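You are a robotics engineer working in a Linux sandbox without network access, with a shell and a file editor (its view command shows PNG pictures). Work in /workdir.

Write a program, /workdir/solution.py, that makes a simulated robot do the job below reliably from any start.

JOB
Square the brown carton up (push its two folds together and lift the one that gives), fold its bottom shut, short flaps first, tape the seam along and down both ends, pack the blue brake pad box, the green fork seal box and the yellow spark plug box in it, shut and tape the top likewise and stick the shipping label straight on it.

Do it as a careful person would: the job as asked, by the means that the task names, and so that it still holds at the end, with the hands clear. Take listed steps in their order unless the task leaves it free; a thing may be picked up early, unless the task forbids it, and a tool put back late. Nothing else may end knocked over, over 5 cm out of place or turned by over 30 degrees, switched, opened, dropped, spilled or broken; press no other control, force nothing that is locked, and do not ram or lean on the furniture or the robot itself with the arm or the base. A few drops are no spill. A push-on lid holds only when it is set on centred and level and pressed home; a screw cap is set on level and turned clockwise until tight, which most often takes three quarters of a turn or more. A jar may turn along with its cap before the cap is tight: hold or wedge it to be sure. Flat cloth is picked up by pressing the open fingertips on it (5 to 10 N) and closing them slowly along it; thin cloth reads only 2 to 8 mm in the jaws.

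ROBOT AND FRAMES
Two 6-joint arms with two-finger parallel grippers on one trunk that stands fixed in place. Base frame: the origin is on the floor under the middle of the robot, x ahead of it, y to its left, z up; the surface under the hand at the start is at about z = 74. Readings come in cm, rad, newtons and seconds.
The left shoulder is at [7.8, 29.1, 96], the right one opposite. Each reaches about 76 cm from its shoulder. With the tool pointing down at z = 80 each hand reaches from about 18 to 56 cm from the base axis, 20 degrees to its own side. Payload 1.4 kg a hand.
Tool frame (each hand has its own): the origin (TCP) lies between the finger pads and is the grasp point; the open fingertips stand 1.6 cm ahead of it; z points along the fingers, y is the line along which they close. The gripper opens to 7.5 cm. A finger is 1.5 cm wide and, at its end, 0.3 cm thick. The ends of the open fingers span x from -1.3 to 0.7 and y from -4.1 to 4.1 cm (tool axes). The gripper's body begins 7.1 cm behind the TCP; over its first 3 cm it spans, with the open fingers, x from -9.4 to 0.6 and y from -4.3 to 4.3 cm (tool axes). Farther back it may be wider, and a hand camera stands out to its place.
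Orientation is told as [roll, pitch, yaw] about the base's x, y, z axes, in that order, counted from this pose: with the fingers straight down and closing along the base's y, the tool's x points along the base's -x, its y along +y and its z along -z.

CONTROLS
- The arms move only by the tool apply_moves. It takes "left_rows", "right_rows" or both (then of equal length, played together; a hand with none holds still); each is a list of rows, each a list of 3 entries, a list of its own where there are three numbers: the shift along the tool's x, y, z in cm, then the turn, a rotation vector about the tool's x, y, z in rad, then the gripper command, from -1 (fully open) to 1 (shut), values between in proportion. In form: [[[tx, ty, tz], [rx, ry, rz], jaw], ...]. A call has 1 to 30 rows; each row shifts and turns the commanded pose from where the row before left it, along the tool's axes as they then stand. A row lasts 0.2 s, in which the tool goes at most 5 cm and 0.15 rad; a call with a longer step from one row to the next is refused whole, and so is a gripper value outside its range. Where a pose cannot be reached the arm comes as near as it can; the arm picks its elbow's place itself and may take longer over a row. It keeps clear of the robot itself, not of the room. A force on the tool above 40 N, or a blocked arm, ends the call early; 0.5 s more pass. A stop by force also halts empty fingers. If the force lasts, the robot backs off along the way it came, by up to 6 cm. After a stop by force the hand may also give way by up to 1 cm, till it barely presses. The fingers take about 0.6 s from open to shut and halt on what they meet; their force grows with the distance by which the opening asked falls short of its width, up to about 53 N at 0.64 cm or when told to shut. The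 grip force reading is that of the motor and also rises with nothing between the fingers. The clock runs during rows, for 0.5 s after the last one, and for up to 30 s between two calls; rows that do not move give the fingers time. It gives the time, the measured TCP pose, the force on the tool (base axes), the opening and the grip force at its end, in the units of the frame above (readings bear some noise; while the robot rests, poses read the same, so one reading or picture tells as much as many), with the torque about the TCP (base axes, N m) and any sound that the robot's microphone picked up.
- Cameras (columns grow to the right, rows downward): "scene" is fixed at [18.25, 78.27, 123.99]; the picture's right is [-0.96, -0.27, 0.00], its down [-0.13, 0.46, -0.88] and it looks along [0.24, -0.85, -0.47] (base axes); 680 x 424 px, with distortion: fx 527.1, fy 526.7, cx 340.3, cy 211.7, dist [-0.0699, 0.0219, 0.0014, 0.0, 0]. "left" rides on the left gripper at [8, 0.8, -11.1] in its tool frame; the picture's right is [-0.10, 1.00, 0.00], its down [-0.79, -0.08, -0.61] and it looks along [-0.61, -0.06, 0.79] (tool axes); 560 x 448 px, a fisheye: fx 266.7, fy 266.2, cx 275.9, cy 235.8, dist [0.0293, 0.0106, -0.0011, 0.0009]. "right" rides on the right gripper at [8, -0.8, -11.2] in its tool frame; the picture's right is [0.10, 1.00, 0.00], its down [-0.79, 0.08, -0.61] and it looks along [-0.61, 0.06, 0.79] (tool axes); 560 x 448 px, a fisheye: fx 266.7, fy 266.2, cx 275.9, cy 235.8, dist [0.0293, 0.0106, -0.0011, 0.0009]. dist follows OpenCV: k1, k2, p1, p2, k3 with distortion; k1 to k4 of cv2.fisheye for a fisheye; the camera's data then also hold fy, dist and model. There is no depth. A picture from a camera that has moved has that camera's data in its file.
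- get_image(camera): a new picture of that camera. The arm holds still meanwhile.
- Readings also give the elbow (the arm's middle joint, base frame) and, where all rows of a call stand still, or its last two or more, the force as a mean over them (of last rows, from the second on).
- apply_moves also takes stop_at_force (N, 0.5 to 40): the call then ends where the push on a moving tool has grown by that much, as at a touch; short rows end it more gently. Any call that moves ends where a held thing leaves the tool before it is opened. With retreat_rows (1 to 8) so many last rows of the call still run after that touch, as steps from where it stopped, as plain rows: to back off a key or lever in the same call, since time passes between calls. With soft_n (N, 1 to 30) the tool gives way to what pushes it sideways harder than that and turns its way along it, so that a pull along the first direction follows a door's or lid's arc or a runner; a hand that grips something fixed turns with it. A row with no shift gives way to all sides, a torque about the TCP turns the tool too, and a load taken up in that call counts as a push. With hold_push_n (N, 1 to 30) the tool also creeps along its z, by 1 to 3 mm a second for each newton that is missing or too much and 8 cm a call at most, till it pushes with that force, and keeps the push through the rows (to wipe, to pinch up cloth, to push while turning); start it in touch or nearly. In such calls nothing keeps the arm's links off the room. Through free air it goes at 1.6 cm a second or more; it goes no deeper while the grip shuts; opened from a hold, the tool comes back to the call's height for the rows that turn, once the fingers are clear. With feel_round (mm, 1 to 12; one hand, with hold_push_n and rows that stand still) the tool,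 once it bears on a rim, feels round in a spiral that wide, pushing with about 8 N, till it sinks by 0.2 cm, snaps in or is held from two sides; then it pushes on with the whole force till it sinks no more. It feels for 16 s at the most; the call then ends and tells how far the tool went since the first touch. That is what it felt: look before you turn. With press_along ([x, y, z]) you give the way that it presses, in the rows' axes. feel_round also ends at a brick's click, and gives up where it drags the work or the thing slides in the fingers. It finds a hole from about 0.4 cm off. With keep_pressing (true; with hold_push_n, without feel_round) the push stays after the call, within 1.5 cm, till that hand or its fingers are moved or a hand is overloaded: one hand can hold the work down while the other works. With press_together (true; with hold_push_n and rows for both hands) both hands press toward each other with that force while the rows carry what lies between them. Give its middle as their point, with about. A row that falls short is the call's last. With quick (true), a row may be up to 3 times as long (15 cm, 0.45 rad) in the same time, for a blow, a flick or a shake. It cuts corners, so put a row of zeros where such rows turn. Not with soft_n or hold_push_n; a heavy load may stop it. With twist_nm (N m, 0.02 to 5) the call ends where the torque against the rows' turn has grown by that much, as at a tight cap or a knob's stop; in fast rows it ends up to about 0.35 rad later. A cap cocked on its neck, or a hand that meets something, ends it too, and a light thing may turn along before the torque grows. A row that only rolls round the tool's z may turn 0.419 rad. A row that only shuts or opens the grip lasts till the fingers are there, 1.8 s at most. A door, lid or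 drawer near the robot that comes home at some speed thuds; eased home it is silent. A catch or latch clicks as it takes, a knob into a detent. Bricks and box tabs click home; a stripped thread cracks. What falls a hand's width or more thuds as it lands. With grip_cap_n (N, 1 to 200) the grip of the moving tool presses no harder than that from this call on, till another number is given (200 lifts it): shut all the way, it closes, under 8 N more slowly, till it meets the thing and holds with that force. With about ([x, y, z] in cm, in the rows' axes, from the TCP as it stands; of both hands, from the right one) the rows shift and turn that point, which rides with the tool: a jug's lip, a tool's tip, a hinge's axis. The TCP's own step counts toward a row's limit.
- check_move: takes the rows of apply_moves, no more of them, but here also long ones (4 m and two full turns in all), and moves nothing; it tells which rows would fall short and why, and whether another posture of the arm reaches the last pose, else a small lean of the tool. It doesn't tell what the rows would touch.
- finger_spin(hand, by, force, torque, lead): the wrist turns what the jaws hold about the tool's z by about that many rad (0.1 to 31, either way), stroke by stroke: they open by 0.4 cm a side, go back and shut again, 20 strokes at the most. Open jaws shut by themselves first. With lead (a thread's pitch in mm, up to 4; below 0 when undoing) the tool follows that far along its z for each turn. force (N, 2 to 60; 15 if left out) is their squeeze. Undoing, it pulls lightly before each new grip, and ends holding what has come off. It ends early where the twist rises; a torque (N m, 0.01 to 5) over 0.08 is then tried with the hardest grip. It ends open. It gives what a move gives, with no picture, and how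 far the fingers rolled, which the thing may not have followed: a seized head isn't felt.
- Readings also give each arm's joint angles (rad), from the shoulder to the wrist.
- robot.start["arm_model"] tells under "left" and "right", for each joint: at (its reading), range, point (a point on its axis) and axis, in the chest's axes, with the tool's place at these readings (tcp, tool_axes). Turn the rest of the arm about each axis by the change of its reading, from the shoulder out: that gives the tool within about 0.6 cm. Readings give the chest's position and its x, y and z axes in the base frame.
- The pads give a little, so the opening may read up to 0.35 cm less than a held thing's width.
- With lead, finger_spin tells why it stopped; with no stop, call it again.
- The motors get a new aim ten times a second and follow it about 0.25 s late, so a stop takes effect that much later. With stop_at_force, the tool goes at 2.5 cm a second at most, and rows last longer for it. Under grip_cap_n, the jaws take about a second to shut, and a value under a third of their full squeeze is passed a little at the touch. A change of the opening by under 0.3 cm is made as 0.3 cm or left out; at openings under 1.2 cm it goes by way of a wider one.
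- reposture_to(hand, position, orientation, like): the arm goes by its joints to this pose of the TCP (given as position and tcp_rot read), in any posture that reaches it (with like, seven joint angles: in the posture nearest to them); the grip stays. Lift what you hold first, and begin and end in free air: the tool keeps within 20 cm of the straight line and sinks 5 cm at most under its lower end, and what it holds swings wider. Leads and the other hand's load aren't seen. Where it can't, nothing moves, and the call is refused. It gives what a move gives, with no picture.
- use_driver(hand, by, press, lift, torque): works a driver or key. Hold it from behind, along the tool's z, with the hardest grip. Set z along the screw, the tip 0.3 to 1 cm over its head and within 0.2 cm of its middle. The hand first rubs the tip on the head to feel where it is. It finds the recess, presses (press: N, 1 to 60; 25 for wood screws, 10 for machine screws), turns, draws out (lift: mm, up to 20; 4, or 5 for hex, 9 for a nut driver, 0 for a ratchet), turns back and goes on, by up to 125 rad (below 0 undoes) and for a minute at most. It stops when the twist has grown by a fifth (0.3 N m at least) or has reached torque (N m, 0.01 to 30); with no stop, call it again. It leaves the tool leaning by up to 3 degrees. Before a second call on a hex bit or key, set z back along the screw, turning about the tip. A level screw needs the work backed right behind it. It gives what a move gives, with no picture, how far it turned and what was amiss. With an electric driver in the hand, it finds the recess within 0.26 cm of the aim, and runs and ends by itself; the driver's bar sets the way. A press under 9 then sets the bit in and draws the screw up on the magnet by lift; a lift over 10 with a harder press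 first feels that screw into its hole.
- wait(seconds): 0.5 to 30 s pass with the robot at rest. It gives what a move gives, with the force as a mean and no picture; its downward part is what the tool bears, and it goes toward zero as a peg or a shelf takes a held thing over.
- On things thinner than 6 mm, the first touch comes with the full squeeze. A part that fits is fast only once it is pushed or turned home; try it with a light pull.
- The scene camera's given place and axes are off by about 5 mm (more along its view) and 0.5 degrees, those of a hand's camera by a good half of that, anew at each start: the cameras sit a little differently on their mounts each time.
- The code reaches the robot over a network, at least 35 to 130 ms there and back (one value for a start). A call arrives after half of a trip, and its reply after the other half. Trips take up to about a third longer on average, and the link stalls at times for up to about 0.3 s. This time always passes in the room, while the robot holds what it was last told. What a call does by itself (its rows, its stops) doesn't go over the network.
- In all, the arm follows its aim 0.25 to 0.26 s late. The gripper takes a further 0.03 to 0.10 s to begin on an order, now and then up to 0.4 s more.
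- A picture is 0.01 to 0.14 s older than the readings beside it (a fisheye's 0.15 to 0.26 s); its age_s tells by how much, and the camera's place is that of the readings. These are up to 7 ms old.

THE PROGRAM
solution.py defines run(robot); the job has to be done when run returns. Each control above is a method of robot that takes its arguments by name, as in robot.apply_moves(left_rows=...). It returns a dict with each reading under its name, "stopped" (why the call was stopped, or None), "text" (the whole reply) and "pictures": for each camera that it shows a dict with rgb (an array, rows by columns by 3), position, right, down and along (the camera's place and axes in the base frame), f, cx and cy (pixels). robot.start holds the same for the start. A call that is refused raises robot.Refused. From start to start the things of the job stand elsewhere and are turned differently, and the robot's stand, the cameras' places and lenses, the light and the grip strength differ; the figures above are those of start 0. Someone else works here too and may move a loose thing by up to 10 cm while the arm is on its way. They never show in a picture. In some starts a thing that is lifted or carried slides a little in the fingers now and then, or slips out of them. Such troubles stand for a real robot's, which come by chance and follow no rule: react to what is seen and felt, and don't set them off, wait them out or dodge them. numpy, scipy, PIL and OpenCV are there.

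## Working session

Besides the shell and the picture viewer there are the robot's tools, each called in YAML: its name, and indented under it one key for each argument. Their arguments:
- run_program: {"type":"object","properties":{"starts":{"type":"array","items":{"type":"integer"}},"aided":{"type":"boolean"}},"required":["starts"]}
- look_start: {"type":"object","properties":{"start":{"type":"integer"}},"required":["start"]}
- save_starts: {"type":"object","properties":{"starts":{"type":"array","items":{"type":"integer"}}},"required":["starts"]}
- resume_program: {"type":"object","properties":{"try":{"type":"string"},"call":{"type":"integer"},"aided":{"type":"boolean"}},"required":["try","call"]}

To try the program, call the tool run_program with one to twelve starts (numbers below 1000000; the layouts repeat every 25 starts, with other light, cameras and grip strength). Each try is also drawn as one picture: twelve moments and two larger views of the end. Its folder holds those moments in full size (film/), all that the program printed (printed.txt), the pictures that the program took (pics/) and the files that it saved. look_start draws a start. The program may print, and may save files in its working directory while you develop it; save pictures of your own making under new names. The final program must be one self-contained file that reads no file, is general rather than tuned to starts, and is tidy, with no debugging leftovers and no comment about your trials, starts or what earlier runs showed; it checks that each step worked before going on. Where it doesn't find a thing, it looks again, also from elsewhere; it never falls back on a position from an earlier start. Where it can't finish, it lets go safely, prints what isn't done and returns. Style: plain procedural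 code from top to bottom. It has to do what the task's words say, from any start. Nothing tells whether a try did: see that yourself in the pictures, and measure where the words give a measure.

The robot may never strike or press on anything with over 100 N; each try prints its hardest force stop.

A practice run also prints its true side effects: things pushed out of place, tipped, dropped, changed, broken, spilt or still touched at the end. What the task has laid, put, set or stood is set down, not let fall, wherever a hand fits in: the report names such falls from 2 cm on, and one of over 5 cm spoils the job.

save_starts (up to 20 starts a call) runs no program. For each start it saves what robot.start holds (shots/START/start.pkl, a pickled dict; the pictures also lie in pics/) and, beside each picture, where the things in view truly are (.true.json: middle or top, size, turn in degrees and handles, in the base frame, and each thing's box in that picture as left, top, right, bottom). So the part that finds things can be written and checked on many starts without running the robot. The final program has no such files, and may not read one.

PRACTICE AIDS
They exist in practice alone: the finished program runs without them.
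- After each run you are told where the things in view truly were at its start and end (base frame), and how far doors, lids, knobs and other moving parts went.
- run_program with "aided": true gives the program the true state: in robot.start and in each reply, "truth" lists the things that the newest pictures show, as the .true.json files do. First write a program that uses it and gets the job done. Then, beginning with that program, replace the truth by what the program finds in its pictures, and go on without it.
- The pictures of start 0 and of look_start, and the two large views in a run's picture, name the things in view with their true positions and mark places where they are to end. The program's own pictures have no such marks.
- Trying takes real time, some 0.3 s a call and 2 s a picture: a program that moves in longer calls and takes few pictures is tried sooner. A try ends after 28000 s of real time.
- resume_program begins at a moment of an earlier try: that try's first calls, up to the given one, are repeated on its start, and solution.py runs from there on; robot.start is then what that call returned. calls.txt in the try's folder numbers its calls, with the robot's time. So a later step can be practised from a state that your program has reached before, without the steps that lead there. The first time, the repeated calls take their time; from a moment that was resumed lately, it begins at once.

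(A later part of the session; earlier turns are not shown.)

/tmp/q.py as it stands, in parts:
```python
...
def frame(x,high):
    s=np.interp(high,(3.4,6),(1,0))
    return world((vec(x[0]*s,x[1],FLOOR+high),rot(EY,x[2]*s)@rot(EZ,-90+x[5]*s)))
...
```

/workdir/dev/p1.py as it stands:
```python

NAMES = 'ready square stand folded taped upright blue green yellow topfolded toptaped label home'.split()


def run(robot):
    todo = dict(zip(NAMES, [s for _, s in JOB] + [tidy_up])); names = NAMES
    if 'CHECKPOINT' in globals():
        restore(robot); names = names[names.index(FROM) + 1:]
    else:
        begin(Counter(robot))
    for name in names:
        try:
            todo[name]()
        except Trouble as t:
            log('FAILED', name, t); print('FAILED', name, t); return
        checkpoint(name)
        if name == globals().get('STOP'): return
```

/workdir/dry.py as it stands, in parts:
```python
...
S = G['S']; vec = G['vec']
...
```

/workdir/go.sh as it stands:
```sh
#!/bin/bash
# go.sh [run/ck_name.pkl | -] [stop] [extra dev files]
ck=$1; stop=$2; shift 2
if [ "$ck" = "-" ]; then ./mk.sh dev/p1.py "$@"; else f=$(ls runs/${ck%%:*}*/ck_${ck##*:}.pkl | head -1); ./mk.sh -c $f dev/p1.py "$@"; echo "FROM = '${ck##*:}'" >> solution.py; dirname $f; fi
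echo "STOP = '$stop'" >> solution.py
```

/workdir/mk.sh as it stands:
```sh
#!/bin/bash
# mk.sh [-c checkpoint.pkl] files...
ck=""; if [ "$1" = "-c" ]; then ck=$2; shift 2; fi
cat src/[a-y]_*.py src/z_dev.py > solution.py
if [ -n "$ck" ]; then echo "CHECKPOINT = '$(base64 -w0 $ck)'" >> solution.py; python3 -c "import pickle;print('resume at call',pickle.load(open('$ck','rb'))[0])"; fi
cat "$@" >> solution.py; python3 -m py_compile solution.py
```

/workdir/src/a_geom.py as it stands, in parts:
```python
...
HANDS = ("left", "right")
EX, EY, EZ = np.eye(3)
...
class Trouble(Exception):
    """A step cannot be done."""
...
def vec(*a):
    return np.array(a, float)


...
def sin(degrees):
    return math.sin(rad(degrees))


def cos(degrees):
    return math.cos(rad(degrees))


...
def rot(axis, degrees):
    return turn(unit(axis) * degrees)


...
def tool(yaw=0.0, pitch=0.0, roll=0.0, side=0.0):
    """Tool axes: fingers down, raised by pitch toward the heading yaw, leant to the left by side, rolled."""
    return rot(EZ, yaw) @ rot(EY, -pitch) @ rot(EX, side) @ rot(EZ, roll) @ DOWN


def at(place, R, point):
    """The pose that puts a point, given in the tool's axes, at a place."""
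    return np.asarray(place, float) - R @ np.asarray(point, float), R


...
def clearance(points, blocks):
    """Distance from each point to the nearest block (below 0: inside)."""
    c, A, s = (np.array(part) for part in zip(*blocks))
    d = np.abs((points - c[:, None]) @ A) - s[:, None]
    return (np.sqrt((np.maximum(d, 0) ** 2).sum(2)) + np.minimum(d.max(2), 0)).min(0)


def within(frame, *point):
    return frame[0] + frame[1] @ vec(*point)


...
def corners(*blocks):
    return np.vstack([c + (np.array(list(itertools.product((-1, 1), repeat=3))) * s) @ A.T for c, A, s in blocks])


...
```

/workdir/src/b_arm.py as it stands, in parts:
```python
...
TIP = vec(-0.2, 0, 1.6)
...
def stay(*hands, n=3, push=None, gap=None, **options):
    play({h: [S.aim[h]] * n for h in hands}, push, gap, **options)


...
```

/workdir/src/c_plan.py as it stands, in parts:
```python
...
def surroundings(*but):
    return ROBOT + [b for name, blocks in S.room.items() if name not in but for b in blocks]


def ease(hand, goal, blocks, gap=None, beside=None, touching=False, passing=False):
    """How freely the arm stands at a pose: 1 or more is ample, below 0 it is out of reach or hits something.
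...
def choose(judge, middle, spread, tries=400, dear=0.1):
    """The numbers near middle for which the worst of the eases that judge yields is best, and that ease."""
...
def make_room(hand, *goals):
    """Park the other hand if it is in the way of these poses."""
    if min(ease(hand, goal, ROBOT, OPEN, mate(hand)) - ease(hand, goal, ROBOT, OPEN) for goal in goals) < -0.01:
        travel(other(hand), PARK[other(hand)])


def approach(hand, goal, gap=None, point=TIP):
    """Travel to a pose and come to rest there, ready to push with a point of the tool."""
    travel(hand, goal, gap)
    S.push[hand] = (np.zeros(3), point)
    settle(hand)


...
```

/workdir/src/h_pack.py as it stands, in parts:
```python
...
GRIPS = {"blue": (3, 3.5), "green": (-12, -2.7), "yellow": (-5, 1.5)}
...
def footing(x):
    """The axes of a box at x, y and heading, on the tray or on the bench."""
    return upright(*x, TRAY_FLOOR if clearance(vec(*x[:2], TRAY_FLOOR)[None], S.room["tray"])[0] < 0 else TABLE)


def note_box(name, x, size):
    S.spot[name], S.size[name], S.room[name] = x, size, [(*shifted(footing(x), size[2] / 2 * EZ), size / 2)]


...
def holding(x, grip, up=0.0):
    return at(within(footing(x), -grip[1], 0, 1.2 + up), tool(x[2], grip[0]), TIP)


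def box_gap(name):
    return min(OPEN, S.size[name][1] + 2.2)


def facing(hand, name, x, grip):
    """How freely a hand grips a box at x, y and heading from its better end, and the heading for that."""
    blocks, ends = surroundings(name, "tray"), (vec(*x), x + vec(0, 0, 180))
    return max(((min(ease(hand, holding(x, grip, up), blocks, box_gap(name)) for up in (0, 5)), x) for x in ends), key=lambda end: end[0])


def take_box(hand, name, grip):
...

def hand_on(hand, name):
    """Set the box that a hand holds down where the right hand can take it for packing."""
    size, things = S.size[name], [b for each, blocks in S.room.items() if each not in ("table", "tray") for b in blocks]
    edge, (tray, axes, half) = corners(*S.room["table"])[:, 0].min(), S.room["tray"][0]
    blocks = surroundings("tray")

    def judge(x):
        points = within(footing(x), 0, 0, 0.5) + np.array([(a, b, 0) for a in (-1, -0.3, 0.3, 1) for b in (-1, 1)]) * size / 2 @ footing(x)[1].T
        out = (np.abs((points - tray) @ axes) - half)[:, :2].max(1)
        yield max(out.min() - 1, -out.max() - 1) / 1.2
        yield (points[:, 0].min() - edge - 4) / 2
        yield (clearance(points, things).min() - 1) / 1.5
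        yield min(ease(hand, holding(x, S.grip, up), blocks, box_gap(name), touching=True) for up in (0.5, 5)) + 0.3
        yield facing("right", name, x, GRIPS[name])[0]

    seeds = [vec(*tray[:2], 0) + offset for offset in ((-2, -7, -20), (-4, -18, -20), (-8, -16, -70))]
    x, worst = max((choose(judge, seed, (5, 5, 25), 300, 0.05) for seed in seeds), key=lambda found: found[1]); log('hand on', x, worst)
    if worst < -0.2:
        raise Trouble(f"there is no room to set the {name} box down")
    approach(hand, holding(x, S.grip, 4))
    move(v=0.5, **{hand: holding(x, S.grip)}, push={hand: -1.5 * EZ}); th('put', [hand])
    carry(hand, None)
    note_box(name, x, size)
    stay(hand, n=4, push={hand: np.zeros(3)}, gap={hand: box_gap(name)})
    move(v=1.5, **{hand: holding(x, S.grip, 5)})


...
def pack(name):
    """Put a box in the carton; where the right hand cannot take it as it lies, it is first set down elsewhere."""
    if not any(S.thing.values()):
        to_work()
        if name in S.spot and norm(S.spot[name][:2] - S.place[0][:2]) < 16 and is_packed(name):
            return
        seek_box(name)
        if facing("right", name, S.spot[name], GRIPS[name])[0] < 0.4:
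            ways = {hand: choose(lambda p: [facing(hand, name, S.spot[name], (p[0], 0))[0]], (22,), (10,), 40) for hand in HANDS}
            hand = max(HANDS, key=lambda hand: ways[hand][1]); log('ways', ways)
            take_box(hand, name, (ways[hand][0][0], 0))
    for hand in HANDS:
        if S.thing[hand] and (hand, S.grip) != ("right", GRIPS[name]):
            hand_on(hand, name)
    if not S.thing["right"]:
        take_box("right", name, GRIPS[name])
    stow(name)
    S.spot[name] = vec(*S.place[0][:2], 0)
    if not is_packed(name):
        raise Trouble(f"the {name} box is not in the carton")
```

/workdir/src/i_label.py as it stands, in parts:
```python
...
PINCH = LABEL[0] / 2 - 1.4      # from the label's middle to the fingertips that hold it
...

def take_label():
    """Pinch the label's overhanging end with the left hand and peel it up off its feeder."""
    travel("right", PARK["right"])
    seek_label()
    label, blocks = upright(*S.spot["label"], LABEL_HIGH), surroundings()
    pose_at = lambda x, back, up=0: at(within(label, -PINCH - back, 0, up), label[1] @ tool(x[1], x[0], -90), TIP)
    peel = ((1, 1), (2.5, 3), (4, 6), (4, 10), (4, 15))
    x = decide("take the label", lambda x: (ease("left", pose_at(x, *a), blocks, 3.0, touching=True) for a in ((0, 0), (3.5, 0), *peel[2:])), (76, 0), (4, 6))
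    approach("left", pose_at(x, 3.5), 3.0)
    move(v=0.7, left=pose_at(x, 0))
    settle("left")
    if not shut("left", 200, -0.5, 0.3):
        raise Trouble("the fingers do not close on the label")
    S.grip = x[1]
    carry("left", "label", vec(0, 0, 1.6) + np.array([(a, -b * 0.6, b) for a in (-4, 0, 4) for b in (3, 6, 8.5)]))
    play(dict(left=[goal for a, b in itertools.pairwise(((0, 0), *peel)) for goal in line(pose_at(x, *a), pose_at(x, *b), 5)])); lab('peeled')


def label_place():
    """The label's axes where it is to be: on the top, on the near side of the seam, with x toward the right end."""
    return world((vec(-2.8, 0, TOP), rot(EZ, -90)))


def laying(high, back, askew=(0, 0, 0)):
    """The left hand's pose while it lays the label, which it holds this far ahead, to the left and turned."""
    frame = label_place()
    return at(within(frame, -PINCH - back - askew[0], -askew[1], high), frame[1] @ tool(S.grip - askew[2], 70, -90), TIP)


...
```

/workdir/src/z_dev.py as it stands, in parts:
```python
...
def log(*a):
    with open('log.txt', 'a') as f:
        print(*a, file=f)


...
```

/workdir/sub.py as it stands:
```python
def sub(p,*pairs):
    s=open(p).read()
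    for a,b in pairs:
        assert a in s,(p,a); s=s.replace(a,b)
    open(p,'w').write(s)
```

```bash
cd /workdir; python3 - <<'E'
from sub import sub
s=open('src/h_pack.py').read()
a=s.index('def hand_on('); b=s.index('    approach(hand, holding(x, S.grip, 4))')
s=s[:a]+'''def stopover(hand, name, grip):
    """Where a hand can set a box down so that the right hand can take it for packing, and how freely."""
    size, things = S.size[name], [b for each, blocks in S.room.items() if each not in ("table", "tray", name) for b in blocks]
    edge, (tray, axes, half) = corners(*S.room["table"])[:, 0].min(), S.room["tray"][0]
    blocks = surroundings("tray", name)

    def judge(x):
        points = within(footing(x), 0, 0, 0.5) + np.array([(a, b, 0) for a in (-1, -0.3, 0.3, 1) for b in (-1, 1)]) * size / 2 @ footing(x)[1].T
        out = (np.abs((points - tray) @ axes) - half)[:, :2].max(1)
        yield max(out.min() - 1, -out.max() - 1) / 1.2
        yield (points[:, 0].min() - edge - 4) / 2
        yield (clearance(points, things).min() - 1) / 1.5
        yield min(ease(hand, holding(x, grip, up), blocks, box_gap(name), touching=True) for up in (0.5, 5)) + 0.3
        yield facing("right", name, x, GRIPS[name])[0]

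    seeds = [vec(*tray[:2], 0) + offset for offset in ((-2, -7, -20), (-4, -18, -20), (-8, -16, -70))]
    seeds += [vec(*S.place[0][:2], 0) + offset for offset in ((-2, -26, -20), (-8, -20, -50)) if hand == "right"]
    return max((choose(judge, seed, (5, 5, 25), 300, 0.05) for seed in seeds), key=lambda found: found[1])


def hand_on(hand, name):
    x, worst = stopover(hand, name, S.grip); log('hand on', x, worst)
    if worst < -0.2:
        raise Trouble(f"there is no room to set the {name} box down")
    make_room(hand, holding(x, S.grip, 4))
'''+s[b:]
s=s.replace("    note_box(name, x, size)\n    stay(hand, n=4","    note_box(name, x, S.size[name])\n    stay(hand, n=4")
s=s.replace('''            hand = max(HANDS, key=lambda hand: ways[hand][1]); log('ways', ways)
            take_box(hand, name, (ways[hand][0][0], 0))''','''            grips = {hand: ((pitch, 0), free) for hand, ((pitch,), free) in ways.items()}
            hand = max(HANDS[::-1], key=lambda hand: grips[hand][1] if grips[hand][1] < 0 else min(0.75, grips[hand][1], stopover(hand, name, grips[hand][0])[1])); log('ways', hand, grips)
            take_box(hand, name, grips[hand][0])''')
open('src/h_pack.py','w').write(s)
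sub('src/i_label.py',
('''    pose_at = lambda x, back, up=0: at(within(label, -PINCH - back, 0, up), label[1] @ tool(x[1], x[0], -90), TIP)
''','''    pose_at = lambda x, back, up=0: pinching(label, vec(-back * cos(x[1]), -back * sin(x[1]), up), *x)
'''),
("(76, 0), (4, 6))","(14, 0), (4, 14))"),
('''def take_label():''','''def pinching(label, by, droop, yaw):
    """The left hand's pose on a label's end: shifted, leaning down along the label, and turned from its length."""
    return at(within(label, *(by - PINCH * EX)), label[1] @ rot(EY, droop) @ tool(yaw, 90, -90), TIP)


def take_label():'''),
('''    frame = label_place()
    return at(within(frame, -PINCH - back - askew[0], -askew[1], high), frame[1] @ tool(S.grip - askew[2], 70, -90), TIP)''',
'''    return pinching(label_place(), vec(-back - askew[0], -askew[1], high), 20, S.grip - askew[2])'''))
E
./go.sh - home; cat > drysome.sh <<'E'
#!/bin/bash
# drysome.sh k... : dry-run some layouts on two cores
printf '%s\n' "$@" | xargs -P2 -I{} sh -c 'DRY=/tmp/dry{} OMP_NUM_THREADS=1 python3 dry.py {} | cut -c1-${W:-300}; cp /tmp/dry{}/log.txt /tmp/dry_{}.txt'
E
chmod +x drysome.sh; ./drysome.sh 2 6 10 17 4 8; for k in 2 6 10 17 4 8; do echo "-- $k"; grep -h "^hand on\|take the label" /tmp/dry_$k.txt | uniq | head -4 | cut -c1-70; done
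```

```text
FAILED blue there is no room to set the blue box down
2 ok 282 cpu 56 ['TROUBLE there is no room to set the blue box down', 'TROUBLE there is no room to set the blue box down', 'TROUBLE there is no room to set the blue box down', 'TROUBLE there is no room to set the blue box down']
FAILED blue there is no room to set the blue box down
6 ok 283 cpu 59 ['decide clamp the carton [ 52.5   66.1  -14.89  20.14] 0.17', 'TROUBLE there is no room to set the blue box down', 'TROUBLE there is no room to set the blue box down', 'TROUBLE there is no room to set the blue box down', 'TROUBLE there is no room to set the blue box down']
FAILED blue there is no room to set the blue box down
10 ok 291 cpu 53 ['TROUBLE there is no room to set the blue box down', 'TROUBLE there is no room to set the blue box down', 'TROUBLE there is no room to set the blue box down', 'TROUBLE there is no room to set the blue box down']
FAILED blue there is no room to set the blue box down
17 ok 284 cpu 58 ['TROUBLE there is no room to set the blue box down', 'TROUBLE there is no room to set the blue box down', 'TROUBLE there is no room to set the blue box down', 'TROUBLE there is no room to set the blue box down']
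FAILED green there is no room to set the green box down
4 ok 320 cpu 58 ['TROUBLE there is no room to set the green box down', 'TROUBLE there is no room to set the green box down', 'TROUBLE there is no room to set the green box down', 'TROUBLE there is no room to set the green box down']
FAILED green there is no room to set the green box down
8 ok 311 cpu 53 ['TROUBLE there is no room to set the green box down', 'TROUBLE there is no room to set the green box down', 'TROUBLE there is no room to set the green box down', 'TROUBLE there is no room to set the green box down']
-- 2
hand on [ 40.64 -33.35 -69.68] -1.000895408323933
-- 6
hand on [ 40.15 -19.97 -47.74] -1.013467267532594
-- 10
hand on [ 37.93 -43.57 -87.18] -1.0044797052274756
-- 17
hand on [ 36.18 -42.79 -87.13] -1.0058685677292634
-- 4
hand on [45.01 -1.71 -4.53] 0.8
hand on [ 44.83 -42.53 -68.59] -1.0053082305059935
-- 8
hand on [ 44.91 -42.53 -68.59] -1.003445484888098
```

```bash
cd /workdir && cat src/h_pack.py && cat src/c_plan.py
```

```text
# ---------------------------------------------------------------- packing

# The hand just fits the carton, so each box is gripped off its middle and has its own place on the floor.
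# Grip: the tool's pitch, and how far the box's middle is ahead of the fingertips.
# Place: of the fingertips across and along the carton and over its floor, and the hand's lean.
GRIPS = {"blue": (3, 3.5), "green": (-12, -2.7), "yellow": (-5, 1.5)}
PLACES = {"blue": (3.0, -1.2, 2.2, 13), "green": (2.8, 1.9, 2.7, 14), "yellow": (-2.1, 0.2, 2.4, 3)}
FLOOR = TABLE + 0.8


def note_label(x):
    S.spot["label"], S.room["feeder"] = x, carried(upright(*x, 0), [block((-3.5, 8.6), (-6, 6), (TABLE, LABEL_HIGH))])


def seek_supplies(x, y):
    """Find the tray and the label's feeder round a place."""
    tray = label = None
    for how in ((14, 32, 20), (10, 34, 50), (18, 30, -10)):
        cams = [watch("left", corners(block((x - 16, x + 20), (y - 14, y + 14), (TABLE, TABLE + 4))), *how)]
        tray = tray or find_tray(cams, around(x, y, 30))
        label = find_label(cams, around(x + 12, y, 26)) if label is None else label
        if tray is not None and label is not None:
            S.room["tray"], S.room["boxes"] = [tray], [(tray[0] + EZ, tray[1], tray[2] + (-1.5, -1.5, 1))]
            return note_label(label)
    raise Trouble("the tray and the label were not both found")


def footing(x):
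    """The axes of a box at x, y and heading, on the tray or on the bench."""
    return upright(*x, TRAY_FLOOR if clearance(vec(*x[:2], TRAY_FLOOR)[None], S.room["tray"])[0] < 0 else TABLE)


def note_box(name, x, size):
    S.spot[name], S.size[name], S.room[name] = x, size, [(*shifted(footing(x), size[2] / 2 * EZ), size / 2)]


def seek_box(name):
    """Look for a box where it should lie, then farther afield. Its neighbours are noted too."""
    x, y = S.spot.get(name, S.room["tray"][0][0])[:2]
    near = "left" if y > -8 else "right"
    for hand, reach, turned in ((near, 10, 0), (other(near), 16, 0), (near, 22, 30), (near, 22, -30)):
        travel(other(hand), PARK[other(hand)])
        cam = watch(hand, corners(block((x - reach, x + reach), (y - reach, y + reach), (TABLE, TABLE))), 10, 15 + reach / 2, turned)
        found = {each: find_box(cam, each, around(x, y, reach + 14)) for each in list(BOXES)[list(BOXES).index(name):]}
        for each, spot in found.items():
            if spot is not None:
                note_box(each, *spot)
        if found[name] is not None:
            return S.room.pop("boxes", None)
    raise Trouble(f"the {name} box was not found")


def holding(x, grip, up=0.0):
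    return at(within(footing(x), -grip[1], 0, 1.2 + up), tool(x[2], grip[0]), TIP)


def box_gap(name):
    return min(OPEN, S.size[name][1] + 2.2)


def facing(hand, name, x, grip):
    """How freely a hand grips a box at x, y and heading from its better end, and the heading for that."""
    blocks, ends = surroundings(name, "tray"), (vec(*x), x + vec(0, 0, 180))
    return max(((min(ease(hand, holding(x, grip, up), blocks, box_gap(name)) for up in (0, 5)), x) for x in ends), key=lambda end: end[0])


def take_box(hand, name, grip):
    was = facing(hand, name, S.spot[name], grip)[1]
    make_room(hand, holding(was, grip, 5), holding(was, grip))
    approach(hand, holding(was, grip, 5), box_gap(name))
    find = lambda cam: find_box(cam, name, around(*was[:2], 12), footing(was)[0][2])
    x, size = find(look(hand)) or find(watch(hand, corners(*S.room[name]), 14, 13, 20)) or (None, None)
    if x is None or size[1] != S.size[name][1] or norm(x[:2] - was[:2]) > 2 or abs(wrap(x[2] - was[2], 180)) > 15:
        raise Trouble(f"the {name} box has moved")
    x[2] = was[2] + wrap(x[2] - was[2], 180); log('again', x - was)
    note_box(name, x, size)
    travel(hand, holding(x, grip, 5), box_gap(name))
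    for up in (size[2] - 0.4, 0):
        move(v=0.8, **{hand: holding(x, grip, up)})
        if miss(hand)[2] > 0.9:
            raise Trouble(f"a finger has come down on the {name} box")
        settle(hand)
    if not shut(hand, 30, size[1] - 0.6, size[1] + 0.4):
        raise Trouble(f"the {name} box is not between the fingers")
    (p, R), S.grip = holding(x, grip), grip
    points = (filled([corners(*S.room.pop(name))], 1.5) - p) @ R
    carry(hand, name, points, (BOXES[name][2], points.mean(0)))
    move(v=1, **{hand: holding(x, grip, 5)}); th('box', [hand]); log(*[(k, t['centre'], t.get('yaw'), t.get('tilt')) for k, t in truth().items() if name in k])
    settle(hand)


def stopover(hand, name, grip):
    """Where a hand can set a box down so that the right hand can take it for packing, and how freely."""
    size, things = S.size[name], [b for each, blocks in S.room.items() if each not in ("table", "tray", name) for b in blocks]
    edge, (tray, axes, half) = corners(*S.room["table"])[:, 0].min(), S.room["tray"][0]
    blocks = surroundings("tray", name)

    def judge(x):
        points = within(footing(x), 0, 0, 0.5) + np.array([(a, b, 0) for a in (-1, -0.3, 0.3, 1) for b in (-1, 1)]) * size / 2 @ footing(x)[1].T
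        out = (np.abs((points - tray) @ axes) - half)[:, :2].max(1)
        yield max(out.min() - 1, -out.max() - 1) / 1.2
        yield (points[:, 0].min() - edge - 4) / 2
        yield (clearance(points, things).min() - 1) / 1.5
        yield min(ease(hand, holding(x, grip, up), blocks, box_gap(name), touching=True) for up in (0.5, 5)) + 0.3
        yield facing("right", name, x, GRIPS[name])[0]

    seeds = [vec(*tray[:2], 0) + offset for offset in ((-2, -7, -20), (-4, -18, -20), (-8, -16, -70))]
    seeds += [vec(*S.place[0][:2], 0) + offset for offset in ((-2, -26, -20), (-8, -20, -50)) if hand == "right"]
    return max((choose(judge, seed, (5, 5, 25), 300, 0.05) for seed in seeds), key=lambda found: found[1])


def hand_on(hand, name):
    x, worst = stopover(hand, name, S.grip); log('hand on', x, worst)
    if worst < -0.2:
        raise Trouble(f"there is no room to set the {name} box down")
    make_room(hand, holding(x, S.grip, 4))
    approach(hand, holding(x, S.grip, 4))
    move(v=0.5, **{hand: holding(x, S.grip)}, push={hand: -1.5 * EZ}); th('put', [hand])
    carry(hand, None)
    note_box(name, x, S.size[name])
    stay(hand, n=4, push={hand: np.zeros(3)}, gap={hand: box_gap(name)})
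    move(v=1.5, **{hand: holding(x, S.grip, 5)})


def stowing(name, high):
    """The right hand's pose with its fingertips this high over the carton's floor, on the way to a box's place."""
    across, along, _, lean = PLACES[name]
    across, lean = (np.interp(high, (5, 10), ends) for ends in ((across, 1.8), (lean, 13)))
    return world(at(vec(across, along, FLOOR + high - S.place[0][2]), rot(EY, -lean) @ tool(-90, GRIPS[name][0]), TIP))


def is_packed(name):
    """Does the carton's floor show the box's colour?"""
    floor = np.array([world((vec(a, b, -2), np.eye(3)))[0] for a in np.arange(-6.5, 7, 0.5) for b in np.arange(-10, 10.5, 0.5)])
    for back, turned in ((1, 0), (7, -60)):
        cam = watch("right", floor[::40], back, 30, turned)
        log("packed", name, [round(float(sample(paint(cam, n), project(cam, floor)).sum() / 4), 1) for n in BOXES])
        if sample(paint(cam, name), project(cam, floor)).sum() > 16:
            return True
    return False


def stow(name):
    """Lower the box into the carton and let go of it just over the floor."""
    make_room("right", stowing(name, 21))
    approach("right", stowing(name, 21))
    confirm(2.5)
    move(v=1, right=stowing(name, 20))
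    settle("right")
    for top, low in ((20, 9), (9, 5), (5, PLACES[name][2])):
        play(dict(right=[stowing(name, high) for high in np.linspace(top, low, 12)[1:]])); th('in%d' % low, ['right'])
        if norm(miss("right")) > 1.5:
            play(dict(right=[stowing(name, high) for high in np.linspace(low, 21, 16)[1:]]))
            raise Trouble("the hand does not go into the carton")
        settle("right", rounds=1)
    log(*[(k, t['centre'], t.get('yaw'), t.get('tilt')) for k, t in truth().items() if name in k])
    carry("right", None)
    stay("right", n=5, gap=dict(right=opening("right") + 0.7))
    play(dict(right=[stowing(name, high) for high in np.linspace(PLACES[name][2], 21, 20)[1:]])); th('out', ['right'])


def pack(name):
    """Put a box in the carton; where the right hand cannot take it as it lies, it is first set down elsewhere."""
    if not any(S.thing.values()):
        to_work()
        if name in S.spot and norm(S.spot[name][:2] - S.place[0][:2]) < 16 and is_packed(name):
            return
        seek_box(name)
        if facing("right", name, S.spot[name], GRIPS[name])[0] < 0.4:
            ways = {hand: choose(lambda p: [facing(hand, name, S.spot[name], (p[0], 0))[0]], (22,), (10,), 40) for hand in HANDS}
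            grips = {hand: ((pitch, 0), free) for hand, ((pitch,), free) in ways.items()}
            hand = max(HANDS[::-1], key=lambda hand: grips[hand][1] if grips[hand][1] < 0 else min(0.75, grips[hand][1], stopover(hand, name, grips[hand][0])[1])); log('ways', hand, grips)
            take_box(hand, name, grips[hand][0])
    for hand in HANDS:
        if S.thing[hand] and (hand, S.grip) != ("right", GRIPS[name]):
            hand_on(hand, name)
    if not S.thing["right"]:
        take_box("right", name, GRIPS[name])
    stow(name)
    S.spot[name] = vec(*S.place[0][:2], 0)
    if not is_packed(name):
        raise Trouble(f"the {name} box is not in the carton")



# ---------------------------------------------------------------- planning

ROBOT = [block((-15, 15.5), (-40, 40), (60, 89)), block((-8, 5), (-5, 5), (89, 170))]
SHOULDER = {"left": block((3, 9), (27, 33), (89, 98)), "right": block((3, 9), (-33, -27), (89, 98))}
PARK = {"left": (vec(27, 36, 100), tool(15, 15)), "right": (vec(27, -44, 100), tool(-25, 15))}


def filled(parts, step):
    """Points all through convex sets of points."""
    points = np.vstack([np.linspace(a, b, int(norm(b - a) / 0.7) + 2) for part in parts for i, a in enumerate(part) for b in part[:i]])
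    return points[np.unique(np.round(points / step), axis=0, return_index=True)[1]]


@functools.lru_cache(None)
def skin(gap):
    """Points all over the hand, in the tool's axes."""
    parts = hand_parts((np.zeros(3), np.eye(3)), gap)
    return np.vstack([filled(parts[:2], 1.3), filled(parts[2:], 2.0), *parts])


def figure(hand, goal, gap=None):
    """Points of the hand, its load and the arm; the thickness at each; the room wanted round each; the margin to the joints' limits."""
    q, margin = solve(hand, goal)
    knees = skeleton(hand, q)
    own = np.vstack([skin(round(max(S.gap[hand], opening(hand) * bool(S.thing[hand])) if gap is None else gap, 1)), S.held[hand]])
    arm = np.vstack([np.linspace(a, b, n) for a, b, n in zip(knees, knees[1:], (9, 2, 9, 3, 2))])
    wanted = np.r_[np.clip((1.6 - own[:, 2]) / 7, 0.25, 1.5), np.full(len(arm), 2.0)]
    wanted[len(own) - len(S.held[hand]):len(own)] = 1.0
    return np.vstack([goal[0] + own @ goal[1].T, arm]), np.r_[np.zeros(len(own)), np.full(len(arm), 4.0)], wanted, margin


def other(hand):
    return HANDS[hand == "left"]


def surroundings(*but):
    return ROBOT + [b for name, blocks in S.room.items() if name not in but for b in blocks]


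def ease(hand, goal, blocks, gap=None, beside=None, touching=False, passing=False):
    """How freely the arm stands at a pose: 1 or more is ample, below 0 it is out of reach or hits something.
    Where it is touching, the fingertips do not count; where it is only passing, the joints' limits do not."""
    points, thick, wanted, margin = figure(hand, goal, gap)
    if margin < 0.03:
        return (margin - 0.03) * 10 - 1
    keep = wanted > 0.25 if touching else wanted > 0
    points, thick, wanted = points[keep], thick[keep], wanted[keep]
    near = [b for b in blocks if norm(b[0] - goal[0]) < norm(b[2]) + 45] or ROBOT
    free = min(((clearance(points, near) - thick) / wanted).min(), (margin - 0.03) / 0.22 + 9 * passing,
               (clearance(points[thick == 0], [SHOULDER[hand]]).min() - 3.5) / 2.5)
    if beside is not None:
        mine, theirs = ((np.arange(len(t)) % 2 == 0) | (t > 0) for t in (thick, beside[1]))
        gaps = cdist(points[mine], beside[0][theirs]) - 1.5 * (thick[mine, None] + beside[1][theirs])
        free = min(free, gaps.min() / 2.5)
    return free


def choose(judge, middle, spread, tries=400, dear=0.1):
    """The numbers near middle for which the worst of the eases that judge yields is best, and that ease."""
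    middle, spread, rng = np.array(middle, float), np.array(spread, float), np.random.default_rng(0)
    best, worth, worst = middle, -np.inf, None
    for k in range(tries):
        noise = spread * rng.normal(size=middle.shape) * (k > 0)
        x = middle + noise if k < tries / 3 else best + noise * 0.08 ** (k / tries) * (rng.random(middle.shape) < 0.6)
        cost, low = dear * np.mean(((x - middle) / spread) ** 2), 1.0
        for value in judge(x) if low - cost > worth else ():
            low = min(low, value)
            if low - cost <= worth:
                break
        if low - cost > worth:
            best, worth, worst = x, low - cost, low
    return best, worst


def decide(what, judge, middle, spread, least=-0.3):
    x, worst = choose(judge, middle, spread)
    log("decide", what, x, round(float(worst), 2))
    if worst < least:
        raise Trouble(f"there is no room to {what}")
    return x


def mate(hand):
    return figure(other(hand), S.aim[other(hand)])


def plan(what, hand, pose_at, keys, blocks_at, gap_at, seeds, spread):
    """Plan how a hand goes through pose_at(numbers, t), with numbers chosen at the keys of t, the first key first.
    The search begins at each of the seeds. Gives route(t)."""
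    spread, blocks_at, beside = np.array(spread, float), functools.lru_cache(None)(blocks_at), mate(hand)
    free = lambda x, t: ease(hand, pose_at(x, t), blocks_at(t), gap_at(t), beside, touching=True)
    low, found = -np.inf, None
    for first in sorted((choose(lambda x: [free(x, keys[0])], seed, spread, 200) for seed in seeds), key=lambda f: -f[1]):
        chosen, worst = {}, 1.0
        for t in keys:
            near = min(chosen, key=lambda k: abs(k - t), default=t)
            start = chosen.get(near, first[0])
            chosen[t], value = choose(lambda x: (free(*a) for a in ((x, t), ((x + start) / 2, (t + near) / 2))), start, spread / 1.5, 300)
            worst = min(worst, value)
        low, found = max((low, found), (worst, chosen), key=lambda f: f[0])
        if low > 0.7:
            break
    log("plan", what, round(float(low), 2), *[f"{t:.0f}:{found[t].round().astype(int).tolist()}" for t in sorted(found)])
    if low < -0.2:
        raise Trouble(f"there is no room to {what}")
    ts = sorted(found)
    return lambda t: pose_at(vec(*(np.interp(t, ts, column) for column in np.array([found[k] for k in ts]).T)), t)


def leaning(x):
    """Tool axes from a tilt about x, a tilt about y and a heading."""
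    return turn((x[0], x[1], 0)) @ tool(x[2])


def outward(hand, place, pitch, *more, spins=(0, 90, -90)):
    """Seeds for leaning that point a hand away from its shoulder."""
    yaw = heading(place - (6, 30 * side_of(hand), 0))
    return [vec(pitch * sin(yaw), -pitch * cos(yaw), yaw + spin, *more) for spin in spins]


def travel(hand, goal, gap=None):
    """Go through free air to a pose, round whatever stands in the way."""
    blocks, beside = surroundings(), mate(hand)
    gaps = {None, gap}
    q0, q1 = solve(hand, S.aim[hand])[0], solve(hand, goal)[0]
    free = lambda q: min(ease(hand, calibrated(hand, q, S.cal[hand]), blocks, g, beside, passing=True) for g in gaps)
    e0, e1 = free(q0), free(q1)
    if solve(hand, goal)[1] < 0.01:
        log("REACH", hand, q1, goal[0])
        raise Trouble(f"a place is out of the {hand} hand's reach")

    def clear(a, b):
        n = int(np.abs(b - a).max() / 0.06) + 2
        for t in sorted(np.arange(1, n) / n, key=lambda t: (t * 7.3) % 1):
            q = a + (b - a) * t
            if free(q) < min(1.2, e0 - 0.05 + 3 * np.abs(q - q0).max(), e1 - 0.05 + 3 * np.abs(q - q1).max()):
                return False
        return True

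    rng, trees = np.random.default_rng(0), ([[q0]], [[q1]])
    way = [q0, q1] if clear(q0, q1) else None
    for k in range(1500 * (way is None)):
        mine, theirs = trees[k % 2], trees[1 - k % 2]
        branch = mine[rng.integers(len(mine))]
        q = branch[-1] + rng.normal(size=6) * vec(0.2, 0.3, 0.25, 0.3, 0.3, 0.5) * rng.uniform(0.3, 1.6)
        if np.all((q > LIMITS[:, 0] + 0.1) & (q < LIMITS[:, 1] - 0.1)) and q[2] > CRANK + 0.3 and free(q) > 1.2 and clear(branch[-1], q):
            mine.append(branch + [q])
            near = min(theirs, key=lambda b: norm(b[-1] - q))
            if clear(q, near[-1]):
                way = (mine[-1] + near[::-1])[::1 - 2 * (k % 2)]
                break
    if way is None:
        raise Trouble(f"the {hand} hand finds no free way")
    i = 1
    while i < len(way) - 1:
        i += 1 if not clear(way[i - 1], way[i + 1]) else 0 * len(way.pop(i))
    path = [calibrated(hand, q, S.cal[hand]) for a, b in zip(way, way[1:])
            for q in np.linspace(a, b, int(np.abs(b - a).max() / 0.075) + 3)[1:]]
    play({hand: path + [goal]}, gap=None if gap is None else {hand: gap})


def make_room(hand, *goals):
    """Park the other hand if it is in the way of these poses."""
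    if min(ease(hand, goal, ROBOT, OPEN, mate(hand)) - ease(hand, goal, ROBOT, OPEN) for goal in goals) < -0.01:
        travel(other(hand), PARK[other(hand)])


def approach(hand, goal, gap=None, point=TIP):
    """Travel to a pose and come to rest there, ready to push with a point of the tool."""
    travel(hand, goal, gap)
    S.push[hand] = (np.zeros(3), point)
    settle(hand)


def let_go():
    """Stop pushing, open the hands that carry nothing, and draw both back a little."""
    for hand in sorted(HANDS, key=opening, reverse=True):
        try:
            p, R = pose(hand)
            move(n=4, push={hand: np.zeros(3)}, gap={} if S.thing[hand] else {hand: min(OPEN, opening(hand) + 2)}, **{hand: (p, R)})
            ways = [(p + far * unit(way), R) for far in (5, 2.5) for way in (-R[:, 2], EZ - R[:, 2], EZ, EZ - EX)]
            move(v=1, **{hand: max(ways, key=lambda goal: min(0.3, ease(hand, goal, surroundings("carton"), None, mate(hand), passing=True)))})
        except Trouble:
            pass


def attempt(step, *args, tries=4):
    """Do a step; where it goes wrong, let go and begin it afresh."""
    for left in reversed(range(tries)):
        try:
            log("==", step.__name__, *[a for a in args if np.ndim(a) == 0] if not any(isinstance(a, tuple) for a in args) else "")
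            return step(*args)
        except Trouble as trouble:
            log("TROUBLE", trouble)
            let_go()
            if not left:
                raise


def foremost(normal, R, gap=0.0):
    """The point of the fingertips that first meets a face (tool axes)."""
    corners = TIP + np.array([(x, y * (gap / 2 + 0.3), 0) for x in (-0.8, 0.8) for y in (-1, 1)])
    heights = corners @ R.T @ normal
    weights = np.exp((heights.min() - heights) / 0.15)
    return weights @ corners / weights.sum()


def fingertips(place, normal, R, gap=0.0):
    """The pose in which the fingertips touch a face at a place."""
    return at(place, R, foremost(normal, R, gap))
```

```bash
cd /workdir && wc -l src/*.py && cat drysome.sh dryall.sh go.sh && cat src/y_run.py
```

```text
   130 src/a_geom.py
   323 src/b_arm.py
   212 src/c_plan.py
   273 src/c_see.py
    92 src/d_cal.py
   170 src/d_find.py
   191 src/e_carton.py
   184 src/f_flaps.py
   242 src/g_tape.py
   185 src/h_pack.py
   110 src/i_label.py
    67 src/y_run.py
    95 src/z_dev.py
  2274 total
#!/bin/bash
# drysome.sh k... : dry-run some layouts on two cores
printf '%s\n' "$@" | xargs -P2 -I{} sh -c 'DRY=/tmp/dry{} OMP_NUM_THREADS=1 python3 dry.py {} | cut -c1-${W:-300}; cp /tmp/dry{}/log.txt /tmp/dry_{}.txt'
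#!/bin/bash
# dry-run all layouts on two cores
(for k in $(seq 0 2 24); do DRY=/tmp/dryA OMP_NUM_THREADS=1 python3 dry.py $k; cp /tmp/dryA/log.txt /tmp/dry_$k.txt; done > /tmp/dA.txt 2>&1) &
(for k in $(seq 1 2 23); do DRY=/tmp/dryB OMP_NUM_THREADS=1 python3 dry.py $k; cp /tmp/dryB/log.txt /tmp/dry_$k.txt; done > /tmp/dB.txt 2>&1) &
wait; cat /tmp/dA.txt /tmp/dB.txt | cut -c1-${W:-330}
#!/bin/bash
# go.sh [run/ck_name.pkl | -] [stop] [extra dev files]
ck=$1; stop=$2; shift 2
if [ "$ck" = "-" ]; then ./mk.sh dev/p1.py "$@"; else f=$(ls runs/${ck%%:*}*/ck_${ck##*:}.pkl | head -1); ./mk.sh -c $f dev/p1.py "$@"; echo "FROM = '${ck##*:}'" >> solution.py; dirname $f; fi
echo "STOP = '$stop'" >> solution.py


# ---------------------------------------------------------------- the job

def get_ready():
    """Calibrate, find the things, choose places for the carton, and set the gun down out of its way."""
    flat = calibrate()
    x, y = flat[:2]
    note_carton(lying(*flat, 2), (2, STRAIGHT, STRAIGHT))
    S.room["table"] = [block((x - 20, 120), (-130, 80), (60, TABLE))]
    S.room["leaflet"] = [block((x + 23, 120), (y - 35, y + 30), (TABLE, TABLE + 24))]
    S.room["unseen"] = [block((x - 20, 120), (-130, 80), (TABLE, TABLE + 8))]
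    attempt(seek_supplies, x - 2, y + 30)
    attempt(seek_gun, x + 3, y - 39)
    del S.room["unseen"]
    S.spot["work"], S.spot["turning"] = free_place(max(46, x - 5), -23, 125, 18), free_place(max(44, x - 7), -18, 92, 25)
    S.spot["rest"] = gun_rest(flat); log('spots', *[f'{k} {S.spot[k].round()}' for k in ('work', 'turning', 'gun', 'rest')])
    attempt(move_gun, S.spot["rest"])


def turn_upright():
    attempt(tip_over, 0)
    stand_up()


def label_carton():
    attempt(stick_label)
    check_label()


def tidy_up():
    """Set down a box that is still held, put the gun back and draw the hands clear."""
    for hand in HANDS:
        if S.thing[hand] in BOXES:
            attempt(hand_on, hand, S.thing[hand])
    if "home" in S.spot:
        travel("left", PARK["left"])
        attempt(move_gun, S.spot["home"])
    for hand in HANDS:
        attempt(travel, hand, PARK[hand])


JOB = [("find the things", get_ready),
       ("square the carton up", lambda: attempt(square_up)),
       ("stand it on its top", stand_up),
       ("fold its bottom shut", lambda: fold_flaps(152)),
       ("tape its bottom", lambda: attempt(tape, 5.8)),
       ("turn it upright", turn_upright),
       *((f"pack the {name} box", functools.partial(attempt, pack, name)) for name in BOXES),
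       ("fold its top shut", lambda: fold_flaps(148)),
       ("tape its top", lambda: attempt(tape, 4.9)),
       ("stick the label on", label_carton)]


def run(robot):
    begin(robot)
    for k, (_, step) in enumerate(JOB):
        try:
            step()
        except (Trouble, robot.Refused) as trouble:
            print(f"Stopped, as {trouble}. Not done:", ", ".join(what for what, _ in JOB[k:]))
            let_go()
            break
    try:
        tidy_up()
    except (Trouble, robot.Refused) as trouble:
        print(f"Stopped, as {trouble}. Not done: put the tape gun back and draw the hands clear")
```

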